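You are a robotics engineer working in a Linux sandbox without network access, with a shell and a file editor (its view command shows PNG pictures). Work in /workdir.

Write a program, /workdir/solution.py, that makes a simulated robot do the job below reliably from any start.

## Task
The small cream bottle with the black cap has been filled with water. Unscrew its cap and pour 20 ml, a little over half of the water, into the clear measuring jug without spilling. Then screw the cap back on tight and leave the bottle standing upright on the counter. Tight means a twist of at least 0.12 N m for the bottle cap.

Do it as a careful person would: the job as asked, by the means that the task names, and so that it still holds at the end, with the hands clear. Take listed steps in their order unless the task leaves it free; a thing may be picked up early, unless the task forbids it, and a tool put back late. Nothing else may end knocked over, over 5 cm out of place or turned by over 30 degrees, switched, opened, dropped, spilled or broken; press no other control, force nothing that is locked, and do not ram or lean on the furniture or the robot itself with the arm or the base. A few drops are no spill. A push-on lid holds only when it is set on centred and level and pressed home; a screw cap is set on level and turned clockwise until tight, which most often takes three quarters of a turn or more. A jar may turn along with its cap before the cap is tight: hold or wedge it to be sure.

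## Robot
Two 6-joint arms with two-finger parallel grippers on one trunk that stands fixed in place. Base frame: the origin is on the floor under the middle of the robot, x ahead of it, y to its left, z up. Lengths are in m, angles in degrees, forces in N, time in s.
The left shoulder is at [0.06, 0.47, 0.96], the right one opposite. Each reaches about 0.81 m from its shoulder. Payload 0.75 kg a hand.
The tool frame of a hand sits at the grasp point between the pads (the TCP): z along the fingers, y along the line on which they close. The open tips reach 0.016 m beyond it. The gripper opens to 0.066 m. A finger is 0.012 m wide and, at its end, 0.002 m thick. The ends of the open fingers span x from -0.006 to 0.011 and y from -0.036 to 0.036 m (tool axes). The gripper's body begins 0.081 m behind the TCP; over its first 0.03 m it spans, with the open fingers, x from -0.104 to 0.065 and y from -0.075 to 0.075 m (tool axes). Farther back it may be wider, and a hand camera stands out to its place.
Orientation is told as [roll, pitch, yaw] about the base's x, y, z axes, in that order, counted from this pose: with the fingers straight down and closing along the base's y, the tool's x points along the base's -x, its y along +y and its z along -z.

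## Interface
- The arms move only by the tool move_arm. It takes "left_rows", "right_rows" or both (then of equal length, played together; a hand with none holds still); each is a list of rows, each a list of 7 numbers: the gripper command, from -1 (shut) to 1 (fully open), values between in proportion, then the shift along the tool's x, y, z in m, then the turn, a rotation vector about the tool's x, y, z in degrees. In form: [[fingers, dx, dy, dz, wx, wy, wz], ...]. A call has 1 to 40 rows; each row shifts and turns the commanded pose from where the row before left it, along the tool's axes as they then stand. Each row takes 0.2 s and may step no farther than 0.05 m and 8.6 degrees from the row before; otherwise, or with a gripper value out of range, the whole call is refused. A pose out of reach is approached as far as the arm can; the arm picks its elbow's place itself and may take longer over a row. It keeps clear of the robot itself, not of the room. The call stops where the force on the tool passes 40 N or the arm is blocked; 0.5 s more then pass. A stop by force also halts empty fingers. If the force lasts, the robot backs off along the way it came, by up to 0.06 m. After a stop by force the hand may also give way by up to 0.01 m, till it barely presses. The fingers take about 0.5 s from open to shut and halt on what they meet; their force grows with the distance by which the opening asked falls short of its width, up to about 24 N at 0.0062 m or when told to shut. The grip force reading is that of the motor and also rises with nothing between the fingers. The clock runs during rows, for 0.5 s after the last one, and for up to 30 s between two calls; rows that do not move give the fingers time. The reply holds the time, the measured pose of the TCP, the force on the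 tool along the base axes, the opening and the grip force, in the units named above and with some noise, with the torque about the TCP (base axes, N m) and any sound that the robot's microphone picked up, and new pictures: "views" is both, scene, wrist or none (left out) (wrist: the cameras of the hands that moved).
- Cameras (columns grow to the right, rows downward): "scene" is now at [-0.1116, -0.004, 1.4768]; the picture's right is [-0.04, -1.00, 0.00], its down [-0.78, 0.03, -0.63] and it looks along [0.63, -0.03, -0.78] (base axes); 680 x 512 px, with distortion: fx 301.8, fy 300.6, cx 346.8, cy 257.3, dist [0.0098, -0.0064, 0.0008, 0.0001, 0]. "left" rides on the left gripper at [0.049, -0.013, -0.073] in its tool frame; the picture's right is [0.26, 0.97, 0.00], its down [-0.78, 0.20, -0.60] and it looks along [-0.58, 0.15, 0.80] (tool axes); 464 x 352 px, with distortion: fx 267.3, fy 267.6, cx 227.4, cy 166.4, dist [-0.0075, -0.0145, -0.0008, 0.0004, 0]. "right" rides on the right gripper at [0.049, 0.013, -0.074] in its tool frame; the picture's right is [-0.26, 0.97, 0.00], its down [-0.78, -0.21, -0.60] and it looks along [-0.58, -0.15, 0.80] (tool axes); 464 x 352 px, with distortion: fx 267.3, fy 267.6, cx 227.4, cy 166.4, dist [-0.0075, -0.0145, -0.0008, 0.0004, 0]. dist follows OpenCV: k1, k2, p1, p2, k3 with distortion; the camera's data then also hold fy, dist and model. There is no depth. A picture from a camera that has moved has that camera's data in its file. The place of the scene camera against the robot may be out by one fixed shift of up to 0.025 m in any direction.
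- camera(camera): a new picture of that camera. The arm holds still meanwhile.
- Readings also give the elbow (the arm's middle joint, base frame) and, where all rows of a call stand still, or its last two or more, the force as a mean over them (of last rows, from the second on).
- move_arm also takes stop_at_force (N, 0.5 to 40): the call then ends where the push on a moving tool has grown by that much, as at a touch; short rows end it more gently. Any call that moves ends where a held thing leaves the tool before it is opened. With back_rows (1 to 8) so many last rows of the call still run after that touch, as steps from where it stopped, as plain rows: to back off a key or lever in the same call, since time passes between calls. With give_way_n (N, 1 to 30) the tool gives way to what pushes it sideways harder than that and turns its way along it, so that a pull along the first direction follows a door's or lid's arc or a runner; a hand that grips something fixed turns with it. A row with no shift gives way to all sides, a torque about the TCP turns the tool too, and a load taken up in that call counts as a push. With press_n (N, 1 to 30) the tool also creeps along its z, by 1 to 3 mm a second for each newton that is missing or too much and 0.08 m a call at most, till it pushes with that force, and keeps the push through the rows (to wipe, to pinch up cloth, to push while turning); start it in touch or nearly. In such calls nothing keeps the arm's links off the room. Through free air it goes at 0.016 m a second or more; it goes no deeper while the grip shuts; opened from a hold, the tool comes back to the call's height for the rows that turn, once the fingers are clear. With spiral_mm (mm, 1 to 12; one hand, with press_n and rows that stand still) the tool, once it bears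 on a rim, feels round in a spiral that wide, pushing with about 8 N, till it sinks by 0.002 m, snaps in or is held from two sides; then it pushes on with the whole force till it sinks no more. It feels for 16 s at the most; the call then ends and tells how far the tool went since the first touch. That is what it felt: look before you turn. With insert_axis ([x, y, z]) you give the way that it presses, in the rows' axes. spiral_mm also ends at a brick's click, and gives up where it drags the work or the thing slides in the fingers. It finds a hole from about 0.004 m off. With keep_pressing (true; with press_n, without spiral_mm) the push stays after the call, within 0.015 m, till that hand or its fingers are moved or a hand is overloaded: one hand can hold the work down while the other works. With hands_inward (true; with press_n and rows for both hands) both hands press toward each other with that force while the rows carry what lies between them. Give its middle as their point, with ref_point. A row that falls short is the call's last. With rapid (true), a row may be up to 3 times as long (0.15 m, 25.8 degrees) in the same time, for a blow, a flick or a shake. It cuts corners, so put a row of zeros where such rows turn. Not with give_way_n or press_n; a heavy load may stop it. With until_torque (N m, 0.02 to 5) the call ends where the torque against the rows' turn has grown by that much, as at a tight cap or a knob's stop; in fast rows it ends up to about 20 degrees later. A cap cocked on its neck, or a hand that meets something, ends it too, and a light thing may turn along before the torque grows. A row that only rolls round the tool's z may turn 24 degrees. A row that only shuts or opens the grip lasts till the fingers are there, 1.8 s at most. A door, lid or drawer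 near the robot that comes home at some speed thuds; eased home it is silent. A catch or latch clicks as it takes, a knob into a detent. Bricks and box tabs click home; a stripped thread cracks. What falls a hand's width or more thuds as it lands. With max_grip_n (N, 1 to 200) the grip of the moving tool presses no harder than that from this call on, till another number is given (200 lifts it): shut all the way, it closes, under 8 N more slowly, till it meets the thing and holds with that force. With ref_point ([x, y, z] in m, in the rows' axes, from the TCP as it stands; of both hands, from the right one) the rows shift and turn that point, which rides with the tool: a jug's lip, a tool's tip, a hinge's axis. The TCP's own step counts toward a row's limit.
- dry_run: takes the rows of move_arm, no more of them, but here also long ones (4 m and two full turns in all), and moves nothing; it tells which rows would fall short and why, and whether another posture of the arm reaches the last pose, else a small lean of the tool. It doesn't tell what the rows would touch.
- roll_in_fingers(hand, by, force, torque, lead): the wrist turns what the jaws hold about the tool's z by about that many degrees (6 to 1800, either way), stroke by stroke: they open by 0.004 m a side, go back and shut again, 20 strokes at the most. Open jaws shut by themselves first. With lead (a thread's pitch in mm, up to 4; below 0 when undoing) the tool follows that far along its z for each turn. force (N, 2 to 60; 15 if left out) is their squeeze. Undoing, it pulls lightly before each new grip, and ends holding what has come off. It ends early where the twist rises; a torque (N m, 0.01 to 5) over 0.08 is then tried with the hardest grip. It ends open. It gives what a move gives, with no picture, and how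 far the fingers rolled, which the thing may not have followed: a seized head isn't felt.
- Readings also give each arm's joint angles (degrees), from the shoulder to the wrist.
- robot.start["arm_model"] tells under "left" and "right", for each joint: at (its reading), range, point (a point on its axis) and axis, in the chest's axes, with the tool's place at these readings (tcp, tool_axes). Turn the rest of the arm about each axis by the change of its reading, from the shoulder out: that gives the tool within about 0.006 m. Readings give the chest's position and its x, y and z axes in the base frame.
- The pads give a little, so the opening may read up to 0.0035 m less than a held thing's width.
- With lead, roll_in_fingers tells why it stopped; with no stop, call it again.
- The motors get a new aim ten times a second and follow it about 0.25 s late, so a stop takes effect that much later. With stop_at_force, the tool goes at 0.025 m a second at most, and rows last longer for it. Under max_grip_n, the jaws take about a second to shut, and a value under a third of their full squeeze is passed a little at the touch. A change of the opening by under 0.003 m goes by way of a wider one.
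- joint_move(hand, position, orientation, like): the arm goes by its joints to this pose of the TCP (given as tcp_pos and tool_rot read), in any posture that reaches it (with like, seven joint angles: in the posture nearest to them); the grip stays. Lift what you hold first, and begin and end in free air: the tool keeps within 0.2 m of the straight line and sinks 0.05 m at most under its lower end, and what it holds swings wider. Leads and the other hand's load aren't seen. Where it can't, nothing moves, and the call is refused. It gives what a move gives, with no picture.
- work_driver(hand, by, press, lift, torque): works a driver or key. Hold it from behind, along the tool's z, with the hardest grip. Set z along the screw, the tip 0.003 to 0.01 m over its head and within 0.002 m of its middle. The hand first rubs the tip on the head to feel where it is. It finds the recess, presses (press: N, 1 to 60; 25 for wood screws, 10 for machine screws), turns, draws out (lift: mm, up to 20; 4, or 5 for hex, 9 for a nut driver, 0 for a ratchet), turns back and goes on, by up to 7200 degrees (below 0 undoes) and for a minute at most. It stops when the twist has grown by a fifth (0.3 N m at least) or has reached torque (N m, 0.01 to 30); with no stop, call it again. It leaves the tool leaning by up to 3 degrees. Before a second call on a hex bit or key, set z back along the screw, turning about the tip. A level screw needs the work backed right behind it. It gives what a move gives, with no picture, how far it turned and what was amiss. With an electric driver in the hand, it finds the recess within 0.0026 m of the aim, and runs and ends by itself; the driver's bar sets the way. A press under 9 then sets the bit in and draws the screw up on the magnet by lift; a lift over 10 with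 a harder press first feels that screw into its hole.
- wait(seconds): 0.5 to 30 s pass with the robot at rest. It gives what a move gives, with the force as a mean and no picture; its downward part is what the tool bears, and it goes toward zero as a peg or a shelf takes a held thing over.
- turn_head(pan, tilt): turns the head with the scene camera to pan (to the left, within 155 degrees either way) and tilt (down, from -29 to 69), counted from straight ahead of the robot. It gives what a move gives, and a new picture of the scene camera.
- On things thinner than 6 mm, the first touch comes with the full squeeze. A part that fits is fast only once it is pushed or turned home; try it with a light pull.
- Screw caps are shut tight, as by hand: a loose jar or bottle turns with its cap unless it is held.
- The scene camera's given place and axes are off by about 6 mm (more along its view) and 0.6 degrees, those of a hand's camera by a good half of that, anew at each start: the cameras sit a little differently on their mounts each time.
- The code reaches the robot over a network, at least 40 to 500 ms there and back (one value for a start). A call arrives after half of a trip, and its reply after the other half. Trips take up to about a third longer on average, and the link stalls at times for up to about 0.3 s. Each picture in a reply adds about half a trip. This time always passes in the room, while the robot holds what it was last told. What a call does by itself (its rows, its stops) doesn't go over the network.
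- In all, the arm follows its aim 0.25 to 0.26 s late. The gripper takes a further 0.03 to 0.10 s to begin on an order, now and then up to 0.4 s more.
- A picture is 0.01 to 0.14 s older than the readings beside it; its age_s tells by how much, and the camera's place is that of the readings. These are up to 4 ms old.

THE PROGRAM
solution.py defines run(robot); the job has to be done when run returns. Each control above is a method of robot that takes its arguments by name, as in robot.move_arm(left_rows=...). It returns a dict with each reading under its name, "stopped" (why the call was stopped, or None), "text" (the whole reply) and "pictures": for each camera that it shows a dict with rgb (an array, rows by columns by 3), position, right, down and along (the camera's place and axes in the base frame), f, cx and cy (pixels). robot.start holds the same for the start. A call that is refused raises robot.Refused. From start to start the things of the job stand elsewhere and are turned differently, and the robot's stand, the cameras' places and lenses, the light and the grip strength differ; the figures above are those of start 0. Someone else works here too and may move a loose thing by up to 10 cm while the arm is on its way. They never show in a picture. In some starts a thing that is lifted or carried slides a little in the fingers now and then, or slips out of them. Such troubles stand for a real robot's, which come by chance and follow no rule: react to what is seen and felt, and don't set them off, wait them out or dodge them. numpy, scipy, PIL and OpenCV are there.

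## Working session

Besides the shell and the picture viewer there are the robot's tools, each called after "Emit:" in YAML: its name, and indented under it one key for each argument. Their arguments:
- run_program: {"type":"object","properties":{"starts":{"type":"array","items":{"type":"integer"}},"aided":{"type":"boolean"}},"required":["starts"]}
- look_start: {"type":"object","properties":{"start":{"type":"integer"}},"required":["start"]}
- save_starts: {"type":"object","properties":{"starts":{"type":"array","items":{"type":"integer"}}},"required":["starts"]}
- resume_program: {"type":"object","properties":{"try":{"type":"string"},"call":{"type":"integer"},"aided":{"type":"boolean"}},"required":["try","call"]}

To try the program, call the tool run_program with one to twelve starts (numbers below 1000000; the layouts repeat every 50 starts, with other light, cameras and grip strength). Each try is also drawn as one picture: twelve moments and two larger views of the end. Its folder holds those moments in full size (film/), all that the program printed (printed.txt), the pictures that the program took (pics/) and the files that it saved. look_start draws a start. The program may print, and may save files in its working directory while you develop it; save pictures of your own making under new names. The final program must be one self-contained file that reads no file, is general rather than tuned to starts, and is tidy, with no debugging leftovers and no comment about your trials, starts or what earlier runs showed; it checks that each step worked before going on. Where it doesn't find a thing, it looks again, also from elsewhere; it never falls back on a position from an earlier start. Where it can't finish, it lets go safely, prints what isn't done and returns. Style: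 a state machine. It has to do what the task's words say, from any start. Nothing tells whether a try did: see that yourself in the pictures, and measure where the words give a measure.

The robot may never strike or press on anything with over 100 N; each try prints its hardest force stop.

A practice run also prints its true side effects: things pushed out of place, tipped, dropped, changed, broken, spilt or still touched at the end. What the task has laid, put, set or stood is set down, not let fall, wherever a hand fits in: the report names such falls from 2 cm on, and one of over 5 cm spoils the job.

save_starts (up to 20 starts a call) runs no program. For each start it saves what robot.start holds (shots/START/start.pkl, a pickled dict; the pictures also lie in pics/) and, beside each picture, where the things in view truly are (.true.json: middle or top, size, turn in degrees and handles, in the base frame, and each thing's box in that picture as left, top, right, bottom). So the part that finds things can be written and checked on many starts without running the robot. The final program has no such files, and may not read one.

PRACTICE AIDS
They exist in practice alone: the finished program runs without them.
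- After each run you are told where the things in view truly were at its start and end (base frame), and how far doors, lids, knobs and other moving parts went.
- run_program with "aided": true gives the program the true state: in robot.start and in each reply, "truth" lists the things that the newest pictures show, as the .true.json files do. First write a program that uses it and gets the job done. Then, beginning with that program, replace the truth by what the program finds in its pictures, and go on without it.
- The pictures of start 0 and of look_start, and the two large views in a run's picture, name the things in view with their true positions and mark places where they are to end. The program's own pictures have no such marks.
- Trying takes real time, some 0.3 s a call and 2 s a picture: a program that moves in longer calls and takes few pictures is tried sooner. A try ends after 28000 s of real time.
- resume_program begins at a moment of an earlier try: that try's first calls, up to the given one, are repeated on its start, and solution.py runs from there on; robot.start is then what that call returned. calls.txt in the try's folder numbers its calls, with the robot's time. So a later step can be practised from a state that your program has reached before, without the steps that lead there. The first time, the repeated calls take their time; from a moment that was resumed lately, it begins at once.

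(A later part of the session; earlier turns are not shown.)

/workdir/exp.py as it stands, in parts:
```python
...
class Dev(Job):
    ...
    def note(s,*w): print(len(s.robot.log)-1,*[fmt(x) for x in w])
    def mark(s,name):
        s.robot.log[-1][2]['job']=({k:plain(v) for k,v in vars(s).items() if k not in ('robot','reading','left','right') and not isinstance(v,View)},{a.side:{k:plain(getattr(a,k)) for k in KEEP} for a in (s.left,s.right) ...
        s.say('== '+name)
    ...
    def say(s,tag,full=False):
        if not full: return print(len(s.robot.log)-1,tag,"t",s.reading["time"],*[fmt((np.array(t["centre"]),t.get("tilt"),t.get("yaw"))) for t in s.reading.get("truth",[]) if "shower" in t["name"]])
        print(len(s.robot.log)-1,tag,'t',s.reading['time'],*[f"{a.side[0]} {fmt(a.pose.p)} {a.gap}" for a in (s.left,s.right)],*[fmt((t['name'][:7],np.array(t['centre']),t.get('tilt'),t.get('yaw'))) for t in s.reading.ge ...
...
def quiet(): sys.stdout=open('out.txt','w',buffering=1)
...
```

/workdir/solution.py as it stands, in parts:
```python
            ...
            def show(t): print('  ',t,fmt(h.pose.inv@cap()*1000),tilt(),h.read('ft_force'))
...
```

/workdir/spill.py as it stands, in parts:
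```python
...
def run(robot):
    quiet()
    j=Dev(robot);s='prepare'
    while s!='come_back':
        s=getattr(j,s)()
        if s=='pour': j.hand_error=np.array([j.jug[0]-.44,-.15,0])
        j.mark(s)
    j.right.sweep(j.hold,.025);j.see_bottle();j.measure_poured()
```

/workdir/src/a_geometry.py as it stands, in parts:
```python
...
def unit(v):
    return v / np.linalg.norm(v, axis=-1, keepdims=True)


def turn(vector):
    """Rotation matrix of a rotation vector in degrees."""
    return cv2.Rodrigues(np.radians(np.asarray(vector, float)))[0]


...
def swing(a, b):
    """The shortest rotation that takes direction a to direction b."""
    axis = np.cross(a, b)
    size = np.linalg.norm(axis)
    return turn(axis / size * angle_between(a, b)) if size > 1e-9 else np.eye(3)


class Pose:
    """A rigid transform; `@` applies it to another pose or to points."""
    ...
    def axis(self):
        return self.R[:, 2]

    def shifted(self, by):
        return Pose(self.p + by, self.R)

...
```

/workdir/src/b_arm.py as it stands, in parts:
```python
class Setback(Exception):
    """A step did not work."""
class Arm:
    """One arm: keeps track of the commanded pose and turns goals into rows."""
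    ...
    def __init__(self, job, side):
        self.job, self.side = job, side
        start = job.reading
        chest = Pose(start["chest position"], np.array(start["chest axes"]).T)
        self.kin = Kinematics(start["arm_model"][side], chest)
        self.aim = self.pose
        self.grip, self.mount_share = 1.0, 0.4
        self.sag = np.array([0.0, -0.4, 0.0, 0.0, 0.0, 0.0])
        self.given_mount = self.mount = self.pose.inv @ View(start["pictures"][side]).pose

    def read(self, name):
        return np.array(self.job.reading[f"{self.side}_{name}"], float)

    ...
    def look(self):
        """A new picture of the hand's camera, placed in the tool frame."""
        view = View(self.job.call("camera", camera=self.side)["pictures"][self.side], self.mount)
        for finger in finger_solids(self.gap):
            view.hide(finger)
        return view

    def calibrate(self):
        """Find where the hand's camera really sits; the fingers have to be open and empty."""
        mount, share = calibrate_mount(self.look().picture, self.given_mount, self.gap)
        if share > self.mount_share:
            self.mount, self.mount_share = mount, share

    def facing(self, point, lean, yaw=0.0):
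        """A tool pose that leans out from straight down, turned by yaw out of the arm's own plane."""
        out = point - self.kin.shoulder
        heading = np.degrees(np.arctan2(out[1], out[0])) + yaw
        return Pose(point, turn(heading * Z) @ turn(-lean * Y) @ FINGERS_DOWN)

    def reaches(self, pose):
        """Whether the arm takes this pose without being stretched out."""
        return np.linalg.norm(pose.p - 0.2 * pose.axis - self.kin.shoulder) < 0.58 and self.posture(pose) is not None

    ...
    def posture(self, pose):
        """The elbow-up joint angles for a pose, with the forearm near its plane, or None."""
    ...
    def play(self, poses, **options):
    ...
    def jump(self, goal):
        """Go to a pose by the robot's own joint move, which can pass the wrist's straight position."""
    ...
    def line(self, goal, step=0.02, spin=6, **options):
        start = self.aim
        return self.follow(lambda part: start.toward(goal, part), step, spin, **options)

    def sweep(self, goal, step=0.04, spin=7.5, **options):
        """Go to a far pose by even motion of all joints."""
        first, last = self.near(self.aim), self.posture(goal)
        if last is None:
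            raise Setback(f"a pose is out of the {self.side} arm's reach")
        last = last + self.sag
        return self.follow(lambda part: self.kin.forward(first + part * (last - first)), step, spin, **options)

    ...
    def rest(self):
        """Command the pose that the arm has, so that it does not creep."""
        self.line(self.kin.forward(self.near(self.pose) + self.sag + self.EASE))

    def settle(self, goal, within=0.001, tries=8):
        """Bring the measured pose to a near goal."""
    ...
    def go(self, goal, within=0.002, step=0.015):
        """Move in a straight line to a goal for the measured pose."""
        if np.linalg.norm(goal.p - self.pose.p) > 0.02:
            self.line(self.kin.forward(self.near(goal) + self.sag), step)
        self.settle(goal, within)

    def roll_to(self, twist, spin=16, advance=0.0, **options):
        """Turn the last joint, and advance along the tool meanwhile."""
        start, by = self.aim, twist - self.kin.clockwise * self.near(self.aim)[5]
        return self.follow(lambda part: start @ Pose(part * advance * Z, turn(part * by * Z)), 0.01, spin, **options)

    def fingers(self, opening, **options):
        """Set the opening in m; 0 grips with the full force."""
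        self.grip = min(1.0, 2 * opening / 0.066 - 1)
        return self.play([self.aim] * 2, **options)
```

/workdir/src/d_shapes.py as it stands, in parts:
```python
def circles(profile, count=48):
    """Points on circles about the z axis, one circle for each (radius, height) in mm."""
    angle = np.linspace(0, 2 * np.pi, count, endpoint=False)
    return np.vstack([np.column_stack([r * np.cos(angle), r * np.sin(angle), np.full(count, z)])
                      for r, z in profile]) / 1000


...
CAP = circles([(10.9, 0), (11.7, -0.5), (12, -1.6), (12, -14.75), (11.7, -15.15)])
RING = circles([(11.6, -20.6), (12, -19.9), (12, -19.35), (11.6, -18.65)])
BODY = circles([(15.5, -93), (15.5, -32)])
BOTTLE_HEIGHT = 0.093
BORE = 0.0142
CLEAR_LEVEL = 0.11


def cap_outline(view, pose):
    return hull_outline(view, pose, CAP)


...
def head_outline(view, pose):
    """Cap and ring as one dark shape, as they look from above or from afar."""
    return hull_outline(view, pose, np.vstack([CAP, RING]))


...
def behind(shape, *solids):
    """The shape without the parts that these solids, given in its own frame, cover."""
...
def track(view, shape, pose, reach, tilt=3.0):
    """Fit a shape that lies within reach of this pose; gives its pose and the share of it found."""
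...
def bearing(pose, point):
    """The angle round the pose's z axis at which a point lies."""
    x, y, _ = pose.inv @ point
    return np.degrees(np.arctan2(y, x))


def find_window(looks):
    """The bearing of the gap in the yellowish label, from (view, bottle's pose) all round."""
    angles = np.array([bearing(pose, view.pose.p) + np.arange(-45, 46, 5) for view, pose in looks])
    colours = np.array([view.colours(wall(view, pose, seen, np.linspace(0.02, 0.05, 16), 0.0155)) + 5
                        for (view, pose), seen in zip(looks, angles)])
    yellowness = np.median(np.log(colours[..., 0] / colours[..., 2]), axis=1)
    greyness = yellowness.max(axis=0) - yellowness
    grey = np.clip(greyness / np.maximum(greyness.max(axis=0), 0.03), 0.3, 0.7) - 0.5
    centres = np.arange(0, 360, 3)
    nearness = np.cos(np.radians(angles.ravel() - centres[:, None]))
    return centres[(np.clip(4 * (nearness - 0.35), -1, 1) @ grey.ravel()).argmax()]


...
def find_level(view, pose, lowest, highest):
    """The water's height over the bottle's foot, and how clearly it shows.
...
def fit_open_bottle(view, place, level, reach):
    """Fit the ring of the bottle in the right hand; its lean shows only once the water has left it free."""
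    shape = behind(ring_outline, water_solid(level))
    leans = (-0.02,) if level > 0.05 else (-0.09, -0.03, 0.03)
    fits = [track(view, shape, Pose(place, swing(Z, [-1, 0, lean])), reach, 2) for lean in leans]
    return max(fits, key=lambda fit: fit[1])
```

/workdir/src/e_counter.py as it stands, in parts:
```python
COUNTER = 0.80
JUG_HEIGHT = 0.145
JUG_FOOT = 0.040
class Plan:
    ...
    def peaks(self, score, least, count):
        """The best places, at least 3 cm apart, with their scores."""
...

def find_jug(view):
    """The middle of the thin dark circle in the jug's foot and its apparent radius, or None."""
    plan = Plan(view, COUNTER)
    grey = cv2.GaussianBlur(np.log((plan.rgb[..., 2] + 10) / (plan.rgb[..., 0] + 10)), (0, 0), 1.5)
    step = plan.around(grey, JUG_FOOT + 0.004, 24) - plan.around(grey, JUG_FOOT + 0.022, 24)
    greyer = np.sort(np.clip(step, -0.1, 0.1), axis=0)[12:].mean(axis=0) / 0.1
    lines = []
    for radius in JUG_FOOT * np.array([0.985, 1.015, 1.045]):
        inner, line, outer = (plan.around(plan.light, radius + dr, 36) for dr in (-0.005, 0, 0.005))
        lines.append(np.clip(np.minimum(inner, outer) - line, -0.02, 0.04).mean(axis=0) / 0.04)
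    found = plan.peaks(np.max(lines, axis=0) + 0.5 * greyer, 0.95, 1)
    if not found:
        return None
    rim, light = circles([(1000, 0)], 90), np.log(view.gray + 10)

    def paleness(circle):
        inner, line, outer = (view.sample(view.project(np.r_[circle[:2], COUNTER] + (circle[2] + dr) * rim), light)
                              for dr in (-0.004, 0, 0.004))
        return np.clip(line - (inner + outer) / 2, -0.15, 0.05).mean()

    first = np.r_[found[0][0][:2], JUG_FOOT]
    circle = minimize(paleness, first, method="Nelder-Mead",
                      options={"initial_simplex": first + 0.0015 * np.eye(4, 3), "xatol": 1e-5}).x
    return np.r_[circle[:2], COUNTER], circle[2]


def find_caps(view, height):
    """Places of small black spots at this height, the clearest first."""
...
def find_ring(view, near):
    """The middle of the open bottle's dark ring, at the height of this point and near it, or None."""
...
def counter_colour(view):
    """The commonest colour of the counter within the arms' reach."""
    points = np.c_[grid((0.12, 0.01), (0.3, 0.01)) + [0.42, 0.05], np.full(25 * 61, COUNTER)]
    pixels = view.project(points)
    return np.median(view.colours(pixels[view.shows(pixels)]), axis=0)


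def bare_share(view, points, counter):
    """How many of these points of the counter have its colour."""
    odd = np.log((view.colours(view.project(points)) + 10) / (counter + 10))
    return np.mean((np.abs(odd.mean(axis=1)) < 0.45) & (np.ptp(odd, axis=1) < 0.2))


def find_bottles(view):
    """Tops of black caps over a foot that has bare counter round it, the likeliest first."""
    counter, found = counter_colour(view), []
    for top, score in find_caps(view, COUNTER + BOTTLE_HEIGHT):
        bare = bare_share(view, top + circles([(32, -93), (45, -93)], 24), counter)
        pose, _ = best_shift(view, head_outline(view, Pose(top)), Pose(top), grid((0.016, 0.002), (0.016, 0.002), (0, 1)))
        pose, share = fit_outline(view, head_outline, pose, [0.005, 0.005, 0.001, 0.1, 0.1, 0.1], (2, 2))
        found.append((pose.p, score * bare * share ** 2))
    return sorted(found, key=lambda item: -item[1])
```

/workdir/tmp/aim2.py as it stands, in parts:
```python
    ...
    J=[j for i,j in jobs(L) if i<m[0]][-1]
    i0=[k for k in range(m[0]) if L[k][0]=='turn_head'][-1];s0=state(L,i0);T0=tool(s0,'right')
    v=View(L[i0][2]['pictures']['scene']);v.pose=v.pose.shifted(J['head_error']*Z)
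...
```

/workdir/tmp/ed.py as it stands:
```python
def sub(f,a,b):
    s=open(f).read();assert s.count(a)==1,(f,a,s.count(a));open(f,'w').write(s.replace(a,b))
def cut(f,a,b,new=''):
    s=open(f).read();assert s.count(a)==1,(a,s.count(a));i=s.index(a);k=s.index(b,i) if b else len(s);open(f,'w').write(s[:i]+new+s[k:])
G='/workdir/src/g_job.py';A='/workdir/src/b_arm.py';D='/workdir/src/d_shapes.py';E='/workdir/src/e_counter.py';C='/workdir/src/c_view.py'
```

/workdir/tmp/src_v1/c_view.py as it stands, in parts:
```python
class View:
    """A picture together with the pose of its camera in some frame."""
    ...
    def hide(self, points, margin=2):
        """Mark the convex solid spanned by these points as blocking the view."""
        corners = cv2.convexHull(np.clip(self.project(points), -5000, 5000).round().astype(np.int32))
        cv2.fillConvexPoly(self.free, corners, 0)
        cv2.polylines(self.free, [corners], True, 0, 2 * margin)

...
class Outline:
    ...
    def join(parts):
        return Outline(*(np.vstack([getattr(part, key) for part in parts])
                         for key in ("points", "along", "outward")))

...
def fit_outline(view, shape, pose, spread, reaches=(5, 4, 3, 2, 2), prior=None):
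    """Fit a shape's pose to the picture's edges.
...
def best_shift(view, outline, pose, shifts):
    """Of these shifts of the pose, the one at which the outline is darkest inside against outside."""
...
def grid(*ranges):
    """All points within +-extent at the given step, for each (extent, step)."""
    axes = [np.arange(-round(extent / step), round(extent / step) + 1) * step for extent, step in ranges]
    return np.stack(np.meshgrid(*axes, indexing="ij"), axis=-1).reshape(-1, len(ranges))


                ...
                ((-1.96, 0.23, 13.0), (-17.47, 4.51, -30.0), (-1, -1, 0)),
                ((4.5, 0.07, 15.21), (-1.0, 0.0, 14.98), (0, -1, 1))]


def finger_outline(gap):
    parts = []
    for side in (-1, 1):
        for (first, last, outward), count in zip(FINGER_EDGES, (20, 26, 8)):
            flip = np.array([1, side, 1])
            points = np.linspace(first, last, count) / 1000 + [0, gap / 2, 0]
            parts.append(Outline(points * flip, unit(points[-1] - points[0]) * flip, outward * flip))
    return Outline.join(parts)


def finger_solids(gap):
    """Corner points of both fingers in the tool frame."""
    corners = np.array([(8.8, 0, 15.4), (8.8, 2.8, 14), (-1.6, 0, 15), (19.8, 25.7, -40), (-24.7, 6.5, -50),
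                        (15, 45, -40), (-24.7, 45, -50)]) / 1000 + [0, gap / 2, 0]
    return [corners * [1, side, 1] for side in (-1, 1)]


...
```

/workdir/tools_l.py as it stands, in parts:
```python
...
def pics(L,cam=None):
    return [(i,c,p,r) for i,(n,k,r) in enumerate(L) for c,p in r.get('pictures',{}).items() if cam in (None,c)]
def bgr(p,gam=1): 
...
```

```bash
cd /workdir; cp -r src tmp/src_v2; cat > src/g_job.py <<'E'


WANTED_ML = 20.0
ML_PER_M = 1e6 * np.pi * BORE ** 2
ML_PER_DEGREE = 1.65
BRIM_TILT, FIRST_TILT, TILT_STEP, LAST_TILT = 62.0, 79.0, 4.5, 105.0
TIGHT_TWIST = 0.27
STROKE = 165
HAND_OVER = np.array([0.285, 0.185, 1.125])
SIDE_BY_SIDE = -50
BODY_GRIP = np.array([0, 0, -0.053])
POUR_HEIGHT = 1.045
HEAD_POSES = [(0, 50), (-25, 52), (20, 52), (-10, 64), (0, 38), (-45, 45), (40, 45)]
TRIES = 4


class Job:
    """What is known of the job, and its states; each state's method returns the name of the next.

    `closure` tells how the cap sits: shut (as found), loose, open (off, in the left hand),
    tight, or bare (given up).
    """

    def __init__(self, robot):
        self.robot, self.reading = robot, dict(robot.start)
        self.left, self.right = Arm(self, "left"), Arm(self, "right")
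        self.closure, self.standing, self.pour_done = "shut", True, False
        self.tries = Counter()
        # Where the jug's foot is and where the cap was found, and errors in seeing and reaching them.
        self.jug = self.found = None
        self.head_error, self.hand_error = 0.0, np.zeros(3)
        # The cap's pose in each tool's frame, and the left tool's lean from the bottle's axis.
        self.cap_in_hand = self.bottle_in_hand = self.lean = None
        # The poses of the cap, and of the left and right tools, when the bottle is opened.
        self.cap = self.seat = self.hold = self.held_at = None
        # The water's level at first and now, what has been poured, and the deepest tilt so far.
        self.full, self.level, self.poured, self.tilt = None, 0.061, 0.0, FIRST_TILT - TILT_STEP

    def call(self, name, **arguments):
        try:
            reply = getattr(self.robot, name)(**arguments)
        except self.robot.Refused as refusal:
            raise Setback(f"{name} was refused: {refusal}") from refusal
        self.reading.update(reply)
        return reply

    # Looking

    def scene(self, pan, tilt):
        view = View(self.call("turn_head", pan=pan, tilt=tilt)["pictures"]["scene"])
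        view.pose = view.pose.shifted(self.head_error * Z)
        return view

    def see_jug(self, head_poses):
        """Look for the jug; the known size of its foot also tells the head camera's true height."""
        for pan, tilt in head_poses:
            view = self.scene(pan, tilt)
            found = find_jug(view, self.jug)
            if found:
                foot = view.pose.p + (found[0] - view.pose.p) * JUG_FOOT / found[1]
                self.head_error += COUNTER - foot[2]
                self.jug = np.r_[foot[:2], COUNTER]
                self.note("jug", self.jug, self.head_error)
                return True
        self.note("no jug")
        return False

    def see_cap(self, cap, reach, least=0.55):
        """Where the left camera sees the cap on the bottle, given where it should be."""
        view, tool = self.left.look(), self.left.pose
        pose, share = track(view, ring_outline if self.closure == "bare" else head_outline, tool.inv @ cap, reach)
        self.note("cap", pose, share)
        if share < least:
            raise Setback("the cap is not where it should be")
        return tool @ pose

    def see_held_cap(self, least=0.3):
        """Note where the cap lies in the left fingers, in which it may slide."""
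        tool = self.left.pose
        self.cap_in_hand = tool.inv @ self.see_cap(tool @ self.cap_in_hand, 0.004, least)

    def see_neck(self, neck, reach):
        """Where the left camera sees the open bottle, as the pose that its cap has when shut."""
        view, tool = self.left.look(), self.left.pose
        if (self.cap_in_hand.inv @ tool.inv @ neck).p[2] < -0.015:
            self.cap_in_hand, _ = track(view, cap_outline, self.cap_in_hand, reach / 3, 1.0)
            self.note("own", self.cap_in_hand, _)
        view.hide(self.cap_in_hand @ CAP)
        pose, share = track(view, ring_outline, tool.inv @ neck, reach, 0.3)
        self.note("neck", self.cap_in_hand.inv @ pose, share)
        if share < 0.4:
            raise Setback("the bottle's neck is not where it should be")
        return tool @ pose

    def see_bottle(self):
        """Note where the open bottle lies in the right fingers and the water's level; tells if both show."""
        view = self.right.look()
        bounds = (0.054, 0.064) if self.full is None else (0.013, min(0.064, self.level + 0.004))
        for reach in (0.012, 0.002):
            pose, share = fit_open_bottle(view, self.bottle_in_hand.p, self.level, reach)
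            if share > 0.5:
                self.bottle_in_hand = pose
            level, clearness = find_level(view, self.bottle_in_hand, *bounds)
            if clearness > CLEAR_LEVEL:
                self.level = level
        self.note("level", level * 1000, clearness, pose, share, self.right.gap)
        if share > 0.5 and clearness > CLEAR_LEVEL:
            self.full = self.full or self.level
            return True
        return False

    def look_about(self, look, failure):
        """Repeat a look till it works, with the bottle in other places where glare or the arm spoils it."""
        if look():
            return
        over_jug = self.pouring_pose().p
        for aside in ((0, 0, 0.02), (0.03, 0.1, 0.02), (0, 0, 0.12), (0.03, -0.1, 0.02), self.hold.p - over_jug):
            pose = self.right.facing(over_jug + aside, 90)
            if self.right.reaches(pose):
                self.right.sweep(pose, 0.025)
                if look():
                    return
        raise Setback(failure)

    # Choosing poses

    def cap_grasp(self, cap, lean=0, yaw=0):
        """The left tool's pose for gripping the cap, leaning so far from the bottle's axis."""
        middle = cap @ [0, 0, -CAP_HEIGHT / 2]
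        across = unit(np.cross(cap.axis, -self.left.facing(middle, 0, yaw).R[:, 0] if stands(cap) else -Z))
        along = np.column_stack([np.cross(cap.axis, across), across, -cap.axis])
        return Pose(middle, along @ turn(-lean * Y)) @ Pose([0, 0, -0.009])

    def choose_style(self, cap):
        """The lean and yaw that reach the cap with least ado, and keep the hand off the jug."""
        hand = np.vstack([*finger_solids(0.05), HAND_CORNERS])
        styles = [(lean, yaw) for lean in (0, 20, 30, 40, 50) for yaw in range(-60, 61, 20) if abs(yaw) < 60 or not lean]

        def ado(style):
            points = self.cap_grasp(cap, *style) @ hand
            low = points[points[:, 2] < COUNTER + JUG_HEIGHT + 0.02]
            room = np.linalg.norm((low - self.jug)[:, :2], axis=1).min()
            return style[0] + abs(style[1]) / 5 + 1500 * max(0, 0.135 - room)

        for style in sorted(styles if stands(cap) else [(50, 0), (70, 0), (90, 0)], key=ado):
            grasp = self.cap_grasp(cap, *style)
            if self.left.reaches(grasp) and self.left.reaches(grasp.shifted(0.06 * Z)):
                return style
        raise Setback("the bottle is out of reach")

    def high_over(self, pose):
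        """A pose of the left hand from which the bottle clears the jug, as near over this one as can be."""
        inward = unit((self.left.kin.shoulder - pose.p) * [1, 1, 0])
        for pull in np.arange(0, 0.2, 0.02):
            high = Pose([*(pose.p + pull * inward)[:2], CARRY_HEIGHT], pose.R)
            if self.left.reaches(high):
                break
        return high

    def pouring_pose(self):
        """The right tool's pose, still upright, from which the tipped mouth comes over the jug's middle."""
        mouth = np.r_[(self.jug - self.hand_error)[:2], POUR_HEIGHT]
        tipped = turn(-90 * Z) @ self.bottle_in_hand.p * [0, 1, 1]
        for yaw in (0, 20, -20, 40, -40):
            pose = self.right.facing(mouth, 90, yaw)
            for _ in range(3):
                pose = self.right.facing(mouth - pose.R @ tipped, 90, yaw)
            if self.right.reaches(pose) and self.right.posture(pose)[2] < 168:
                return pose
        raise Setback("the jug is out of reach")

    def choose_spot(self):
        """A bare place on the counter, clear of the jug, as near as can be to where the bottle was found."""
        self.see_jug(HEAD_POSES[:2])
        view = self.scene(*HEAD_POSES[0])
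        counter = counter_colour(view)

        def drawback(foot):
            bare = bare_share(view, foot + circles([(10, 0), (30, 0), (50, 0)], 16), counter)
            crowded = max(0, 0.2 - np.linalg.norm(foot - self.jug))
            return np.linalg.norm((foot - self.found.p)[:2]) + (1 - bare) + 5 * crowded

        for foot in sorted(grid((0.12, 0.015), (0.16, 0.02), (0, 1)) + [0.39, 0.18, COUNTER], key=drawback):
            if self.left.reaches(self.cap_grasp(Pose(foot + (BOTTLE_HEIGHT + 0.08) * Z))):
                return foot
        raise Setback("there is no place for the bottle")

    # Motions that several states share

    def close_in(self, cap, backs, lean=0, yaw=0):
        """Bring the open left fingers round the cap, looking at each distance; gives the cap's pose."""
        self.left.fingers(0.05)
        for back in backs:
            aim = cap if self.right.holds else levelled(cap)
            self.left.go(self.cap_grasp(aim, lean, yaw) @ Pose([0, 0, -back]), 0.001 + back / 25)
            cap = self.see_cap(levelled(cap), 0.006 + back / 10)
        self.cap_in_hand, self.lean = self.left.pose.inv @ cap, lean
        return cap

    def centre_on_cap(self, *backs):
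        self.left.roll_to(0)
        self.cap = self.close_in(levelled(self.cap), backs)

    def grip(self, arm):
        arm.fingers(0)
        self.note("gap", arm.gap)
        if not 0.016 < arm.gap < (0.027 if arm is self.left else 0.034):
            arm.fingers(0.05)
            raise Setback(f"the {arm.side} hand missed its grip")

    def let_go(self, arm, back=0.0):
        arm.rest()
        arm.fingers(0.05 if arm is self.left else 0.066)
        if back:
            arm.line(arm.aim @ Pose([0, 0, -back]), 0.012)

    def rise(self):
        """Take the left hand up from the counter."""
        if self.left.pose.p[2] < CARRY_HEIGHT - 0.03:
            self.left.sweep(self.high_over(self.left.pose), 0.025)

    def lower(self, height):
        """Lower what the left hand holds, of this height, on a bare spot till the counter bears it."""
        hand, grasp = self.left, self.cap_grasp(Pose(self.choose_spot() + height * Z))
        self.note("spot", grasp.p)
        hand.sweep(self.high_over(grasp), 0.025)
        hand.sweep(grasp.shifted(0.07 * Z), 0.02)
        hand.go(grasp.shifted(0.045 * Z), 0.003, 0.01)
        hand.line(hand.aim.shifted(-0.02 * Z), 0.005)
        heights = [np.inf, hand.pose.p[2]]
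        for _ in range(16):
            hand.line(hand.aim.shifted(-0.004 * Z), 0.002)
            heights.append(hand.pose.p[2])
            if heights[-3] - heights[-1] < 0.0025:
                self.note("down", (hand.pose.p - grasp.p) * 1000, np.diff(heights[1:]) * 1000)
                return
        raise Setback("the counter was not felt")

    def tip(self, tilt):
        """Tip the bottle and right it at once: a short gush doses more evenly than a stream left to run dry."""
        right = self.right
        right.roll_to(-BRIM_TILT, 6)
        down = np.linspace(0, tilt - BRIM_TILT, int((tilt - BRIM_TILT) / 2) + 2)[1:]
        angles = [*down, down[-1], *np.arange(down[-1] - 3, 0, -4), 0]
        right.play([right.aim @ Pose(R=turn(-angle * Z)) for angle in angles])
        self.say(f"tilt {tilt:.1f}")
        right.roll_to(0, 6)
        self.call("wait", seconds=1.5)

    def twist_after(self, by):
        """Roll the left hand on clockwise; gives the twist that it then exerts."""
        self.left.roll_to(self.left.twist + by, 4)
        return -self.left.read("torque") @ self.left.pose.axis

    # States

    def prepare(self):
        """Raise both hands and calibrate their cameras."""
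        for arm in (self.left, self.right):
            arm.jump(arm.raised)
            arm.calibrate()
        self.right.jump(self.right.parking)
        self.right.calibrate()
        return "survey"

    def survey(self):
        """Find the jug and the bottle with the head's camera."""
        if not self.see_jug(HEAD_POSES):
            raise Setback("the jug was not found")
        for find in (find_standing_bottle, find_fallen_bottle):
            for pan, tilt in HEAD_POSES:
                cap = find(self.scene(pan, tilt))
                if cap is not None:
                    self.found, self.standing = cap, stands(cap)
                    self.note("bottle", cap)
                    return "done" if self.standing and self.closure == "tight" else "pick_up"
        raise Setback("the bottle was not found")

    def pick_up(self):
        """Find the cap again with the left camera, grip it and lift the bottle."""
        hand, place = self.left, Pose(self.found.p)
        hand.sweep(self.cap_grasp(place, *self.choose_style(place)) @ Pose([0.05, 0, -0.11]))
        view = hand.look()
        view.pose = hand.pose @ hand.mount
        cap, share = find_cap_near(view, self.found)
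        self.note("fit", cap, share)
        if share < 0.7:
            raise Setback("the bottle is no longer where it was")
        self.see_jug(HEAD_POSES[:1])
        style = self.choose_style(levelled(cap))
        self.note("style", style)
        self.found = self.close_in(cap, (0.07, 0.03, 0), *style)
        self.grip(hand)
        self.standing = False
        hand.line(hand.aim.shifted(0.05 * Z), 0.01)
        self.see_held_cap(0.55)
        return "carry"

    def carry(self):
        """Hold the bottle upright where both hands reach it."""
        goal = self.cap_grasp(Pose(HAND_OVER), self.lean, SIDE_BY_SIDE)
        self.rise()
        self.left.sweep(goal, 0.025)
        self.left.settle(goal, 0.003)
        self.see_held_cap()
        return "hand_over"

    def hand_over(self):
        """Take the body with the right hand, so that its camera looks through the gap in the label."""
        left, right = self.left, self.right
        left_to_right = Pose()

        def bottle():
            return left_to_right @ left.pose @ self.cap_in_hand

        def body_grasp(back):
            plain = right.facing(bottle() @ BODY_GRIP, 90)
            return Pose(plain.p, swing(Z, bottle().axis) @ plain.R) @ Pose([0, 0, -back])

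        shape = behind(shut_outline, BODY, *(self.cap_in_hand.inv @ finger for finger in finger_solids(left.gap)))
        right.sweep(body_grasp(0.12))
        for back, reach in ((0.12, 0.04), (0.085, 0.005), (0.05, 0.003)):
            right.go(body_grasp(back), 0.003)
            pose, share = track(right.look(), shape, right.pose.inv @ bottle(), reach, 4)
            if share > 0.55:
                left_to_right = right.pose @ pose @ (left.pose @ self.cap_in_hand).inv
            elif back == 0.12:
                raise Setback("the right camera does not see the cap")
            self.note("side", pose, share)
        if not self.lean:
            looks = []
            for twist in (135, 45, -45, -135):
                left.roll_to(twist)
                looks.append((right.look(), right.pose.inv @ bottle()))
            view, pose = looks[-1]
            twist = (left.twist + find_window(looks) - bearing(pose, view.pose.p) + 180) % 360 - 180
            self.note("window", twist)
            left.roll_to(np.clip(twist, -170, 170))
        right.go(body_grasp(0), 0.0015, 0.01)
        self.bottle_in_hand = right.pose.inv @ bottle()
        self.grip(right)
        self.cap = left.pose @ self.cap_in_hand
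        self.let_go(left, 0.035)
        return "regrip" if self.lean else "take_back" if self.closure == "tight" else "unscrew"

    def regrip(self):
        """Take the cap from straight above, so that the left hand can turn the bottle."""
        cap = levelled(self.cap)
        self.left.sweep(self.cap_grasp(cap, 0, SIDE_BY_SIDE) @ Pose([0, 0, -0.04]), 0.02)
        self.close_in(cap, (0.04, 0.02, 0), 0, SIDE_BY_SIDE)
        self.grip(self.left)
        self.let_go(self.right, 0.12)
        self.see_held_cap()
        return "hand_over"

    def unscrew(self):
        """Turn the cap off in one stroke, lift it, and see that the neck has stayed behind."""
        left = self.left
        self.centre_on_cap(0.03, 0.015, 0, 0)
        self.seat = left.pose
        left.roll_to(STROKE)
        self.grip(left)
        self.closure = "loose"
        left.roll_to(-STROKE, 10, -0.009)
        left.line(left.aim @ Pose([0, 0, -0.015]), 0.004)
        left.roll_to(0)
        try:
            self.see_neck(self.cap, 0.008)
        except Setback:
            left.go(self.seat)
            raise
        self.closure = "open"
        self.hold, self.held_at = self.right.pose, self.right.pose @ self.bottle_in_hand
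        left.line(left.aim @ Pose([0, 0, -0.025]), 0.01)
        self.see_bottle()
        self.held_at = self.right.pose @ self.bottle_in_hand
        return "set_cap_on" if self.pour_done else "go_to_jug"

    def go_to_jug(self):
        """Bring the bottle near the jug, and see with the head's camera where it truly is."""
        left, right = self.left, self.right

        def see_mouth():
            ring = right.pose @ self.bottle_in_hand @ RING.mean(axis=0)
            seen = find_ring(self.scene(*HEAD_POSES[1]), ring)
            if seen is not None:
                self.hand_error = seen - ring
                self.note("hand error", self.hand_error * 1000)
            return seen is not None

        left.sweep(left.facing(HAND_OVER + [-0.03, 0.2, 0.04], 0), 0.025)
        self.see_jug(HEAD_POSES[:2])
        right.sweep(self.pouring_pose().shifted(0.02 * Z), 0.025)
        self.look_about(see_mouth, "the head's camera does not see the bottle's mouth")
        return "measure"

    def measure(self):
        """Read the level in the upright bottle, and choose how far to tip it next."""
        self.look_about(self.see_bottle, "the water's level cannot be read")
        before, self.poured = self.poured, ML_PER_M * (self.full - self.level)
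        self.note("poured", self.poured)
        missing = WANTED_ML - self.poured
        self.pour_done = missing < 0.5
        if self.pour_done:
            return "come_back"
        if self.tilt > LAST_TILT:
            raise Setback("the water does not run")
        self.deeper = np.clip((0.8 * missing - 0.25 * (self.poured - before)) / ML_PER_DEGREE, 0.2, TILT_STEP)
        return "pour"

    def pour(self):
        """Make sure that the mouth comes over the jug, which may have been moved, and pour a little."""
        right = self.right
        for _ in range(4):
            goal = self.pouring_pose()
            if np.linalg.norm(goal.p - right.pose.p) > 0.04:
                right.sweep(goal, 0.025)
            if np.linalg.norm(goal.p - right.pose.p) > 0.01:
                right.go(goal, 0.004)
            self.look_about(lambda: self.see_jug(HEAD_POSES[:3]), "the jug was not found")
            if np.linalg.norm(self.pouring_pose().p - goal.p) < 0.01:
                break
        else:
            raise Setback("the jug does not stay in one place")
        if np.linalg.norm(goal.p - right.pose.p) > 0.01:
            right.sweep(goal, 0.025)
            right.settle(goal, 0.004)
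        self.tilt += self.deeper
        self.tip(self.tilt)
        return "measure"

    def come_back(self):
        """Bring the bottle and the left hand back to where the cap came off."""
        left, right = self.left, self.right
        right.sweep(self.hold, 0.025)
        self.see_bottle()
        right.go(Pose(self.held_at.p - self.hold.R @ self.bottle_in_hand.p, self.hold.R), 0.001)
        left.sweep(self.seat @ Pose([0, 0, -0.05]), 0.025)
        return "set_cap_on" if left.holds else "take_back"

    def set_cap_on(self):
        """Line the cap up over the neck and lower it; if it lands on the rim, try a little to one side."""
        left, right, neck = self.left, self.right, self.cap

        def over(lift, aside=(0, 0)):
            return Pose(neck @ [0, 0, lift] - self.seat.R @ (self.cap_in_hand.p - [*aside, 0]), self.seat.R)

        for lift, reach in ((0.045, 0.018), (0.03, 0.006)):
            left.go(over(lift), 0.001)
            neck = self.see_neck(Pose(neck.p, self.cap.R), reach)
        for aside in 0.001 * np.array([(0, 0), (0, 0), (1, 0), (-1, 0), (0, 1), (0, -1)]):
            for reach in (0.006, 0.002):
                left.go(over(0.018), 0.0007)
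                neck = self.see_neck(Pose(neck.p, self.cap.R), reach)
            left.go(over(0.015, aside), 0.0005)
            apart = left.pose.p[2] - right.pose.p[2]
            left.settle(over(0.007, aside), 0.0012, 3)
            self.note("entered", 1000 * (apart - left.pose.p[2] + right.pose.p[2]))
            if left.pose.p[2] - right.pose.p[2] < apart - 0.005:
                break
        else:
            raise Setback("the cap does not go over the neck")
        neck = self.see_neck(neck, 0.002)
        left.settle(over(0.001), 0.002, 2)
        self.cap = self.see_neck(neck, 0.002)
        return "screw_on"

    def screw_on(self):
        """The first, free part of the turn; a twist this early means that the cap sits askew."""
        left = self.left
        self.closure = "loose"
        left.roll_to(STROKE, 8, 0.004, until_torque=0.15)
        self.note("turned", left.twist)
        if left.twist < STROKE - 20:
            raise Setback("the cap jams on the neck")
        left.fingers(0.05)
        return "tighten"

    def tighten(self):
        """Turn the cap on in small steps till the twist has grown well past what is asked."""
        left = self.left
        self.centre_on_cap(0, 0)
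        left.roll_to(-STROKE)
        free = np.mean([self.twist_after(3) for _ in range(6)])
        self.grip(left)
        felt = [0, 0]
        while left.twist < STROKE and np.mean(felt[-3:]) < TIGHT_TWIST and felt[-1] < TIGHT_TWIST + 0.07:
            lately = np.mean(felt[-2:])
            felt.append(self.twist_after(10 if lately < 0.08 else 3 if lately < 0.15 else 2) - free)
        self.note("turned", left.twist, free, np.array(felt))
        if left.twist >= STROKE and np.mean(felt[-8:]) < 0.16:
            raise Setback("the cap does not take the thread")
        self.closure = "tight"
        self.let_go(left)
        return "take_back"

    def take_back(self):
        """Take the bottle from the right hand with a fresh grip of the left."""
        self.centre_on_cap(0.02, 0, 0)
        self.grip(self.left)
        self.let_go(self.right, 0.12)
        self.right.sweep(self.right.parking)
        self.see_held_cap(0.5)
        return "put_down"

    def put_down(self):
        """Stand the bottle on the counter; the hand rises only if the cap is clear of both fingers."""
        hand = self.left
        self.lower(BOTTLE_HEIGHT)
        self.say("touch")
        cap = hand.pose @ self.cap_in_hand
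        self.let_go(hand)
        cap = self.see_cap(levelled(cap), 0.014, 0.4)
        if abs((hand.pose.inv @ cap).p[1]) > 0.01:
            self.grip(hand)
            hand.line(hand.aim.shifted(0.05 * Z), 0.01)
            raise Setback("the cap clings to a finger")
        hand.line(hand.aim.shifted(0.06 * Z), 0.012)
        self.see_cap(levelled(cap), 0.008)
        self.standing = True
        self.rise()
        hand.sweep(hand.raised)
        self.scene(0, 50)  # dev
        return "done"

    def give_up_cap(self):
        """Where the cap cannot be put back, lay it on the counter; the open bottle is then stood beside it."""
        if self.left.holds:
            self.left.sweep(self.left.raised, 0.025)
            if self.right.holds:
                self.right.sweep(self.right.parking, 0.025)
            self.lower(CAP_HEIGHT)
        self.let_go(self.left, 0.05)
        self.rise()
        self.closure = "bare"
        return "come_back" if self.right.holds else "done"

    def recover(self):
        """Clear the hands that hold nothing, and choose how to go on from what the others hold."""
        left, right = self.left, self.right
        self.call("wait", seconds=1)
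        self.scene(0, 50)  # dev
        self.say(f"recover {left.holds} {right.holds}")
        if self.closure == "open":
            right.roll_to(0, 5)
            left.line(left.aim @ Pose([0, 0, -0.03]), 0.01)
            ways = [way for way, possible in (("go_to_jug", right.holds and not self.pour_done),
                                              ("come_back", right.holds and left.holds),
                                              ("give_up_cap", True)) if possible]
        elif right.holds:
            self.let_go(left, 0.035)
            ways = {"shut": ["regrip", "take_back"], "loose": ["unscrew", "tighten"],
                    "tight": ["take_back"], "bare": ["come_back"]}[self.closure]
        else:
            if np.linalg.norm(right.pose.p - right.parking.p) > 0.05:
                self.let_go(right, 0.08)
                right.sweep(right.parking)
            if left.holds:
                ways = ["put_down"] if self.closure == "bare" else ["carry", "put_down"]
            else:
                self.let_go(left, 0.04)
                self.rise()
                left.sweep(left.raised)
                ways = [] if self.closure == "bare" else ["survey"]
        way = next((way for way in ways if self.tries[way] < TRIES), "done")
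        self.tries[way] += 1
        return way

    def report(self):
        undone = [what for what, done in (("pouring 20 ml", self.pour_done),
                                          ("screwing the cap on tight", self.closure == "tight"),
                                          ("standing the bottle on the counter", self.standing)) if not done]
        print(f"Not done: {', '.join(undone)}." if undone else f"Done; about {self.poured:.0f} ml were poured.")


def run(robot):
    job, state, setbacks = Job(robot), "prepare", 0
    while state != "done" and setbacks < 40:
        try:
            state = getattr(job, state)()
        except Setback as setback:
            print(f"Setback in {state}: {setback}.")
            state, setbacks = "recover", setbacks + 1
        job.mark(state)
    job.report()
E
cat > tmp/e1.py <<'E'
exec(open('/workdir/tmp/ed.py').read())
sub(G,'POUR_HEIGHT = 1.045\n','CARRY_HEIGHT, POUR_HEIGHT = 1.075, 1.045\n')
sub(A,'''        self.given_mount = self.mount =''','''        self.raised = self.facing(self.kin.shoulder + [0.22, 0, 0.19], 0)
        self.parking = self.facing(self.kin.shoulder + [0.42, 0, 0.17], 88)
        self.given_mount = self.mount =''')
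sub(C,'''def finger_outline(gap):''','''HAND_CORNERS = [(0.065, 0, -0.081), (0.03, 0.075, -0.081), (0.03, -0.075, -0.081)]


def finger_outline(gap):''')
sub(C,'''                ((4.5, 0.07, 15.21), (-1.0, 0.0, 14.98), (0, -1, 1))]


HAND''','''                ((4.5, 0.07, 15.21), (-1.0, 0.0, 14.98), (0, -1, 1))]
HAND''')
sub(D,'BOTTLE_HEIGHT = 0.093\nBORE = 0.0142\n','CAP_HEIGHT, BOTTLE_HEIGHT, BOTTLE_RADIUS, BORE = 0.015, 0.093, 0.0155, 0.0142\n')
sub(D,'16), 0.0155))','16), BOTTLE_RADIUS))')
sub(D,'def cap_outline(','''def stands(cap):
    return cap.axis[2] > 0.7


def levelled(cap):
    """The cap's pose with its bottle standing plumb, or lying flat."""
    return Pose(cap.p) if stands(cap) else Pose(cap.p, swing(Z, unit(cap.axis * [1, 1, 0])))


def cap_outline(''')
sub(E,'''def find_jug(view):
    """The middle of the thin dark circle in the jug's foot and its apparent radius, or None."""''','''def find_jug(view, last):
    """The middle of the thin dark circle in the jug's foot and its apparent radius, or None.

    Water blurs the circle, so a weaker match will do at the place where it was last seen.
    """''')
sub(E,'''    found = plan.peaks(np.max(lines, axis=0) + 0.5 * greyer, 0.95, 1)
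    if not found:
        return None
''','''    score = np.max(lines, axis=0) + 0.5 * greyer
    if last is not None:
        moved = np.linalg.norm(plan.points - last, axis=-1)
        score += np.interp(moved, [0.01, 0.014, 0.12, 0.15], [0.28, 0.05, 0.05, -0.1])
    found = plan.peaks(score, 0.95, 1)
    if not found:
        return None
    if last is not None and np.linalg.norm(found[0][0] - last) < 0.012:
        return last, JUG_FOOT
''')
cut(E,'def find_bottles(view):',None,'''def find_standing_bottle(view):
    """The pose of a black cap over a foot that has bare counter round it, or None."""
    counter, found = counter_colour(view), [(0.5, None)]
    for top, score in find_caps(view, COUNTER + BOTTLE_HEIGHT):
        bare = bare_share(view, top + circles([(32, -93), (45, -93)], 24), counter)
        shifts = grid((0.016, 0.002), (0.016, 0.002), (0, 1))
        pose, _ = best_shift(view, head_outline(view, Pose(top)), Pose(top), shifts)
        pose, share = fit_outline(view, head_outline, pose, [0.005, 0.005, 0.001, 0.1, 0.1, 0.1], (2, 2))
        found.append((score * bare * share ** 2, Pose(pose.p)))
    return max(found, key=lambda item: item[0])[1]


def find_fallen_bottle(view):
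    return None


def find_cap_near(view, cap):
    """The cap as a hand's camera sees it near this pose, and the share of its outline found."""
    fits = [track(view, head_outline, Pose(top), 0.02) for top, _ in find_caps(view, cap.p[2])[:4]
            if np.linalg.norm(top - cap.p) < 0.16]
    return max(fits, key=lambda fit: fit[1], default=(None, 0))
''')
E
python tmp/e1.py
cat > knock.py <<'E'
import sys;sys.path.insert(0,'/workdir')
import exp,dev
from exp import *
def knock(j,seed):
    """dev: push the bottle over in a random direction, away from the sink and the edge"""
    h=j.left;rng=np.random.default_rng(seed)
    j.prepare();j.survey()
    cap=j.found;style=j.choose_style(cap)
    h.sweep(j.cap_grasp(cap,*style)@Pose([0.05,0,-.11]));v=h.look();v.pose=h.pose@h.mount
    cap,_=find_cap_near(v,cap)
    for k in range(200):
        a=rng.uniform(0,6.283);d=np.array([np.cos(a),np.sin(a),0]);e=cap.p+.13*d
        if .24<e[0]<.5 and e[1]<.42 and np.linalg.norm((e-j.jug)[:2])>.13: break
    g=j.cap_grasp(Pose(cap.p-.035*d),*style)
    h.sweep(g.shifted(.06*Z));h.fingers(0.001);h.go(g,.003)
    h.line(h.aim.shifted(.075*d),.006);h.line(h.aim.shifted(.06*Z),.01);j.call('wait',seconds=4)
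    h.fingers(.05);j.rise();h.sweep(h.raised)
@dev.recorded
def run(robot):
    exp.quiet()
    j=Dev(robot);knock(j,int(abs(robot.start['left_tcp_pos'][0]*1e4)+robot.start['pictures']['scene']['f']*100))
    for p in HEAD_POSES[:4]: j.scene(*p)
    j.say('fallen',True)
    t=[t for t in j.reading['truth'] if t['name']=='bottle cap']
    if t:
        place=Pose(t[0]['centre']);h=j.left
        h.sweep(j.cap_grasp(place,*j.choose_style(place))@Pose([0.05,0,-.11]));h.look()
E
cp knock.py solution.py; ./py tools_l.py
```

```text
(no output)
```

Emit:
run_program:
  starts: [100,101,102,103,104,105,106,107,108,109,110,111]
  aided: true

```text
start 100: the program ran to its end; ended at 49 s after 25 calls; force stops 0; side effects: gel tipped; picture: runs/031_start100/film.png
truly, at the start (base frame, m): shower gel bottle middle [0.241, 0.228, 0.845], turned 97.0 degrees; measuring jug middle [0.298, -0.219, 0.872], turned 107.0 degrees; bottle cap middle [0.241, 0.228, 0.886], turned 97.0 degrees
truly, at the end (base frame, m): shower gel bottle middle [0.278, 0.185, 0.816], turned 40.0 degrees; measuring jug middle [0.298, -0.219, 0.872], turned 107.0 degrees; cleaning cloth middle [0.636, -0.245, 0.818]; round tray middle [0.642, -0.245, 0.815], turned -90.0 degrees

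start 101: the program ran to its end; ended at 57 s after 28 calls; force stops 0; side effects: gel tipped; picture: runs/031_start101/film.png
truly, at the start (base frame, m): shower gel bottle middle [0.475, 0.162, 0.845], turned -165.0 degrees; measuring jug middle [0.378, -0.26, 0.872], turned 55.0 degrees; bottle cap middle [0.475, 0.162, 0.886], turned -165.0 degrees
truly, at the end (base frame, m): shower gel bottle middle [0.45, 0.213, 0.816], turned -154.0 degrees; measuring jug middle [0.378, -0.26, 0.872], turned 55.0 degrees; bottle cap middle [0.433, 0.25, 0.815], turned -154.0 degrees; cleaning cloth middle [0.686, -0.296, 0.818]; squeegee middle [0.603, 0.618, 0.812], turned 90.0 degrees; round tray middle [0.692, -0.295, 0.815], turned -90.0 degrees; sponge middle [0.69, 0.54, 0.816]; tumbler middle [0.785, 0.465, 0.848], turned -90.0 degrees
truly, parts that move: basin stopper slides from 0 (shut) to 13 (open) mm: 13 at the start, 13 to 13 on the way, 13 at the end

start 102: the program ran to its end; ended at 62 s after 27 calls; force stops 0; side effects: gel tipped; picture: runs/031_start102/film.png
truly, at the start (base frame, m): shower gel bottle middle [0.311, 0.356, 0.845], turned -132.0 degrees; measuring jug middle [0.398, -0.151, 0.872], turned 75.0 degrees; bottle cap middle [0.311, 0.356, 0.886], turned -132.0 degrees
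truly, at the end (base frame, m): shower gel bottle middle [0.325, 0.301, 0.816], turned -166.0 degrees; measuring jug middle [0.398, -0.151, 0.872], turned 75.0 degrees; bottle cap middle [0.335, 0.262, 0.815], turned -166.0 degrees
truly, parts that move: top drawer slides from 0 (shut) to 380 (open) mm: 0 at the start, 0 to 0 on the way, 0 at the end

start 103: the program ran to its end; ended at 62 s after 27 calls; force stops 0; side effects: gel tipped; picture: runs/031_start103/film.png
truly, at the start (base frame, m): shower gel bottle middle [0.477, 0.129, 0.845], turned -114.0 degrees; measuring jug middle [0.36, -0.007, 0.872], turned 134.0 degrees; bottle cap middle [0.477, 0.129, 0.886], turned -114.0 degrees
truly, at the end (base frame, m): shower gel bottle middle [0.468, 0.185, 0.816], turned -171.0 degrees; measuring jug middle [0.36, -0.007, 0.872], turned 134.0 degrees; cleaning cloth middle [0.686, -0.245, 0.818]; round tray middle [0.692, -0.245, 0.815], turned -90.0 degrees
truly, parts that move: basin stopper slides from 0 (shut) to 13 (open) mm: 13 at the start, 13 to 13 on the way, 13 at the end

start 104: the program ran to its end; ended at 58 s after 27 calls; force stops 0; side effects: gel tipped; picture: runs/031_start104/film.png
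truly, at the start (base frame, m): shower gel bottle middle [0.418, 0.109, 0.845], turned 123.0 degrees; measuring jug middle [0.406, -0.043, 0.872], turned 109.0 degrees; bottle cap middle [0.418, 0.109, 0.886], turned 123.0 degrees
truly, at the end (base frame, m): shower gel bottle middle [0.397, 0.161, 0.816], turned -158.0 degrees; measuring jug middle [0.406, -0.043, 0.872], turned 109.0 degrees; bottle cap middle [0.381, 0.199, 0.815], turned -158.0 degrees; cleaning cloth middle [0.686, -0.245, 0.818]; round tray middle [0.692, -0.245, 0.815], turned -90.0 degrees

start 105: the program ran to its end; ended at 21 s after 10 calls; force stops 0; side effects: none; picture: runs/031_start105/film.png
truly, at the start (base frame, m): shower gel bottle middle [0.496, 0.012, 0.845], turned -160.0 degrees; measuring jug middle [0.509, -0.359, 0.872], turned 88.0 degrees; bottle cap middle [0.496, 0.012, 0.886], turned -160.0 degrees
truly, at the end (base frame, m): shower gel bottle middle [0.496, 0.012, 0.845], turned -160.0 degrees; measuring jug middle [0.509, -0.359, 0.872], turned 88.0 degrees; bottle cap middle [0.496, 0.012, 0.886], turned -160.0 degrees; cleaning cloth middle [0.736, -0.396, 0.818]; round tray middle [0.742, -0.395, 0.815], turned -90.0 degrees

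start 106: the program ran to its end; ended at 57 s after 27 calls; force stops 0; side effects: gel tipped; picture: runs/031_start106/film.png
truly, at the start (base frame, m): shower gel bottle middle [0.328, 0.206, 0.845], turned -133.0 degrees; measuring jug middle [0.414, 0.003, 0.872], turned 154.0 degrees; bottle cap middle [0.328, 0.206, 0.886], turned -133.0 degrees
truly, at the end (base frame, m): shower gel bottle middle [0.377, 0.235, 0.816], turned -59.0 degrees; measuring jug middle [0.414, 0.003, 0.872], turned 154.0 degrees; bottle cap middle [0.412, 0.257, 0.815], turned -59.0 degrees; cleaning cloth middle [0.686, -0.245, 0.818]; round tray middle [0.692, -0.245, 0.815], turned -90.0 degrees

start 107: the program ran to its end; ended at 52 s after 25 calls; force stops 0; side effects: gel tipped; picture: runs/031_start107/film.png
truly, at the start (base frame, m): shower gel bottle middle [0.363, 0.174, 0.845], turned 95.0 degrees; measuring jug middle [0.285, -0.038, 0.872], turned 127.0 degrees; bottle cap middle [0.363, 0.174, 0.886], turned 95.0 degrees
truly, at the end (base frame, m): shower gel bottle middle [0.357, 0.118, 0.816], turned 174.0 degrees; measuring jug middle [0.285, -0.038, 0.872], turned 127.0 degrees

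start 108: the program ran to its end; ended at 53 s after 25 calls; force stops 0; side effects: gel tipped; picture: runs/031_start108/film.png
truly, at the start (base frame, m): shower gel bottle middle [0.358, 0.046, 0.845], turned -62.0 degrees; measuring jug middle [0.378, -0.153, 0.872], turned 144.0 degrees; bottle cap middle [0.358, 0.046, 0.886], turned -62.0 degrees
truly, at the end (base frame, m): shower gel bottle middle [0.412, 0.062, 0.816], turned -73.0 degrees; measuring jug middle [0.378, -0.153, 0.872], turned 144.0 degrees; cleaning cloth middle [0.686, -0.245, 0.818]
truly, parts that move: towel ring turns from 0 (shut) to 100 (open) degrees: 0 at the start, 0 to 0 on the way, 0 at the end

start 109: the program ran to its end; ended at 57 s after 25 calls; force stops 0; side effects: gel tipped; picture: runs/031_start109/film.png
truly, at the start (base frame, m): shower gel bottle middle [0.324, 0.138, 0.845], turned 108.0 degrees; measuring jug middle [0.44, 0.012, 0.872], turned 104.0 degrees; bottle cap middle [0.324, 0.138, 0.886], turned 108.0 degrees
truly, at the end (base frame, m): shower gel bottle middle [0.356, -0.018, 0.016], turned 23.0 degrees; measuring jug middle [0.44, 0.012, 0.872], turned 104.0 degrees

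start 110: the program ran to its end; ended at 53 s after 25 calls; force stops 0; side effects: gel tipped; picture: runs/031_start110/film.png
truly, at the start (base frame, m): shower gel bottle middle [0.531, 0.101, 0.845], turned 20.0 degrees; measuring jug middle [0.421, -0.288, 0.872], turned -143.0 degrees; bottle cap middle [0.531, 0.101, 0.886], turned 20.0 degrees
truly, at the end (base frame, m): shower gel bottle middle [0.482, 0.073, 0.816], turned -60.0 degrees; measuring jug middle [0.421, -0.288, 0.872], turned -143.0 degrees; cleaning cloth middle [0.736, -0.295, 0.818]; round tray middle [0.742, -0.295, 0.815], turned -90.0 degrees
truly, parts that move: basin stopper slides from 0 (shut) to 13 (open) mm: 13 at the start, 13 to 13 on the way, 13 at the end

start 111: the program ran to its end; ended at 66 s after 26 calls; force stops 0; side effects: gel tipped; picture: runs/031_start111/film.png
truly, at the start (base frame, m): shower gel bottle middle [0.279, 0.017, 0.845], turned 106.0 degrees; measuring jug middle [0.383, -0.062, 0.872], turned -82.0 degrees; bottle cap middle [0.279, 0.017, 0.886], turned 106.0 degrees
truly, at the end (base frame, m): shower gel bottle middle [0.313, 0.062, 0.816], turned 143.0 degrees; measuring jug middle [0.383, -0.062, 0.872], turned -82.0 degrees; cleaning cloth middle [0.686, -0.295, 0.818]; round tray middle [0.692, -0.295, 0.815], turned -90.0 degrees
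truly, parts that move: towel ring turns from 0 (shut) to 100 (open) degrees: 0 at the start, 0 to 0 on the way, 0 at the end
```

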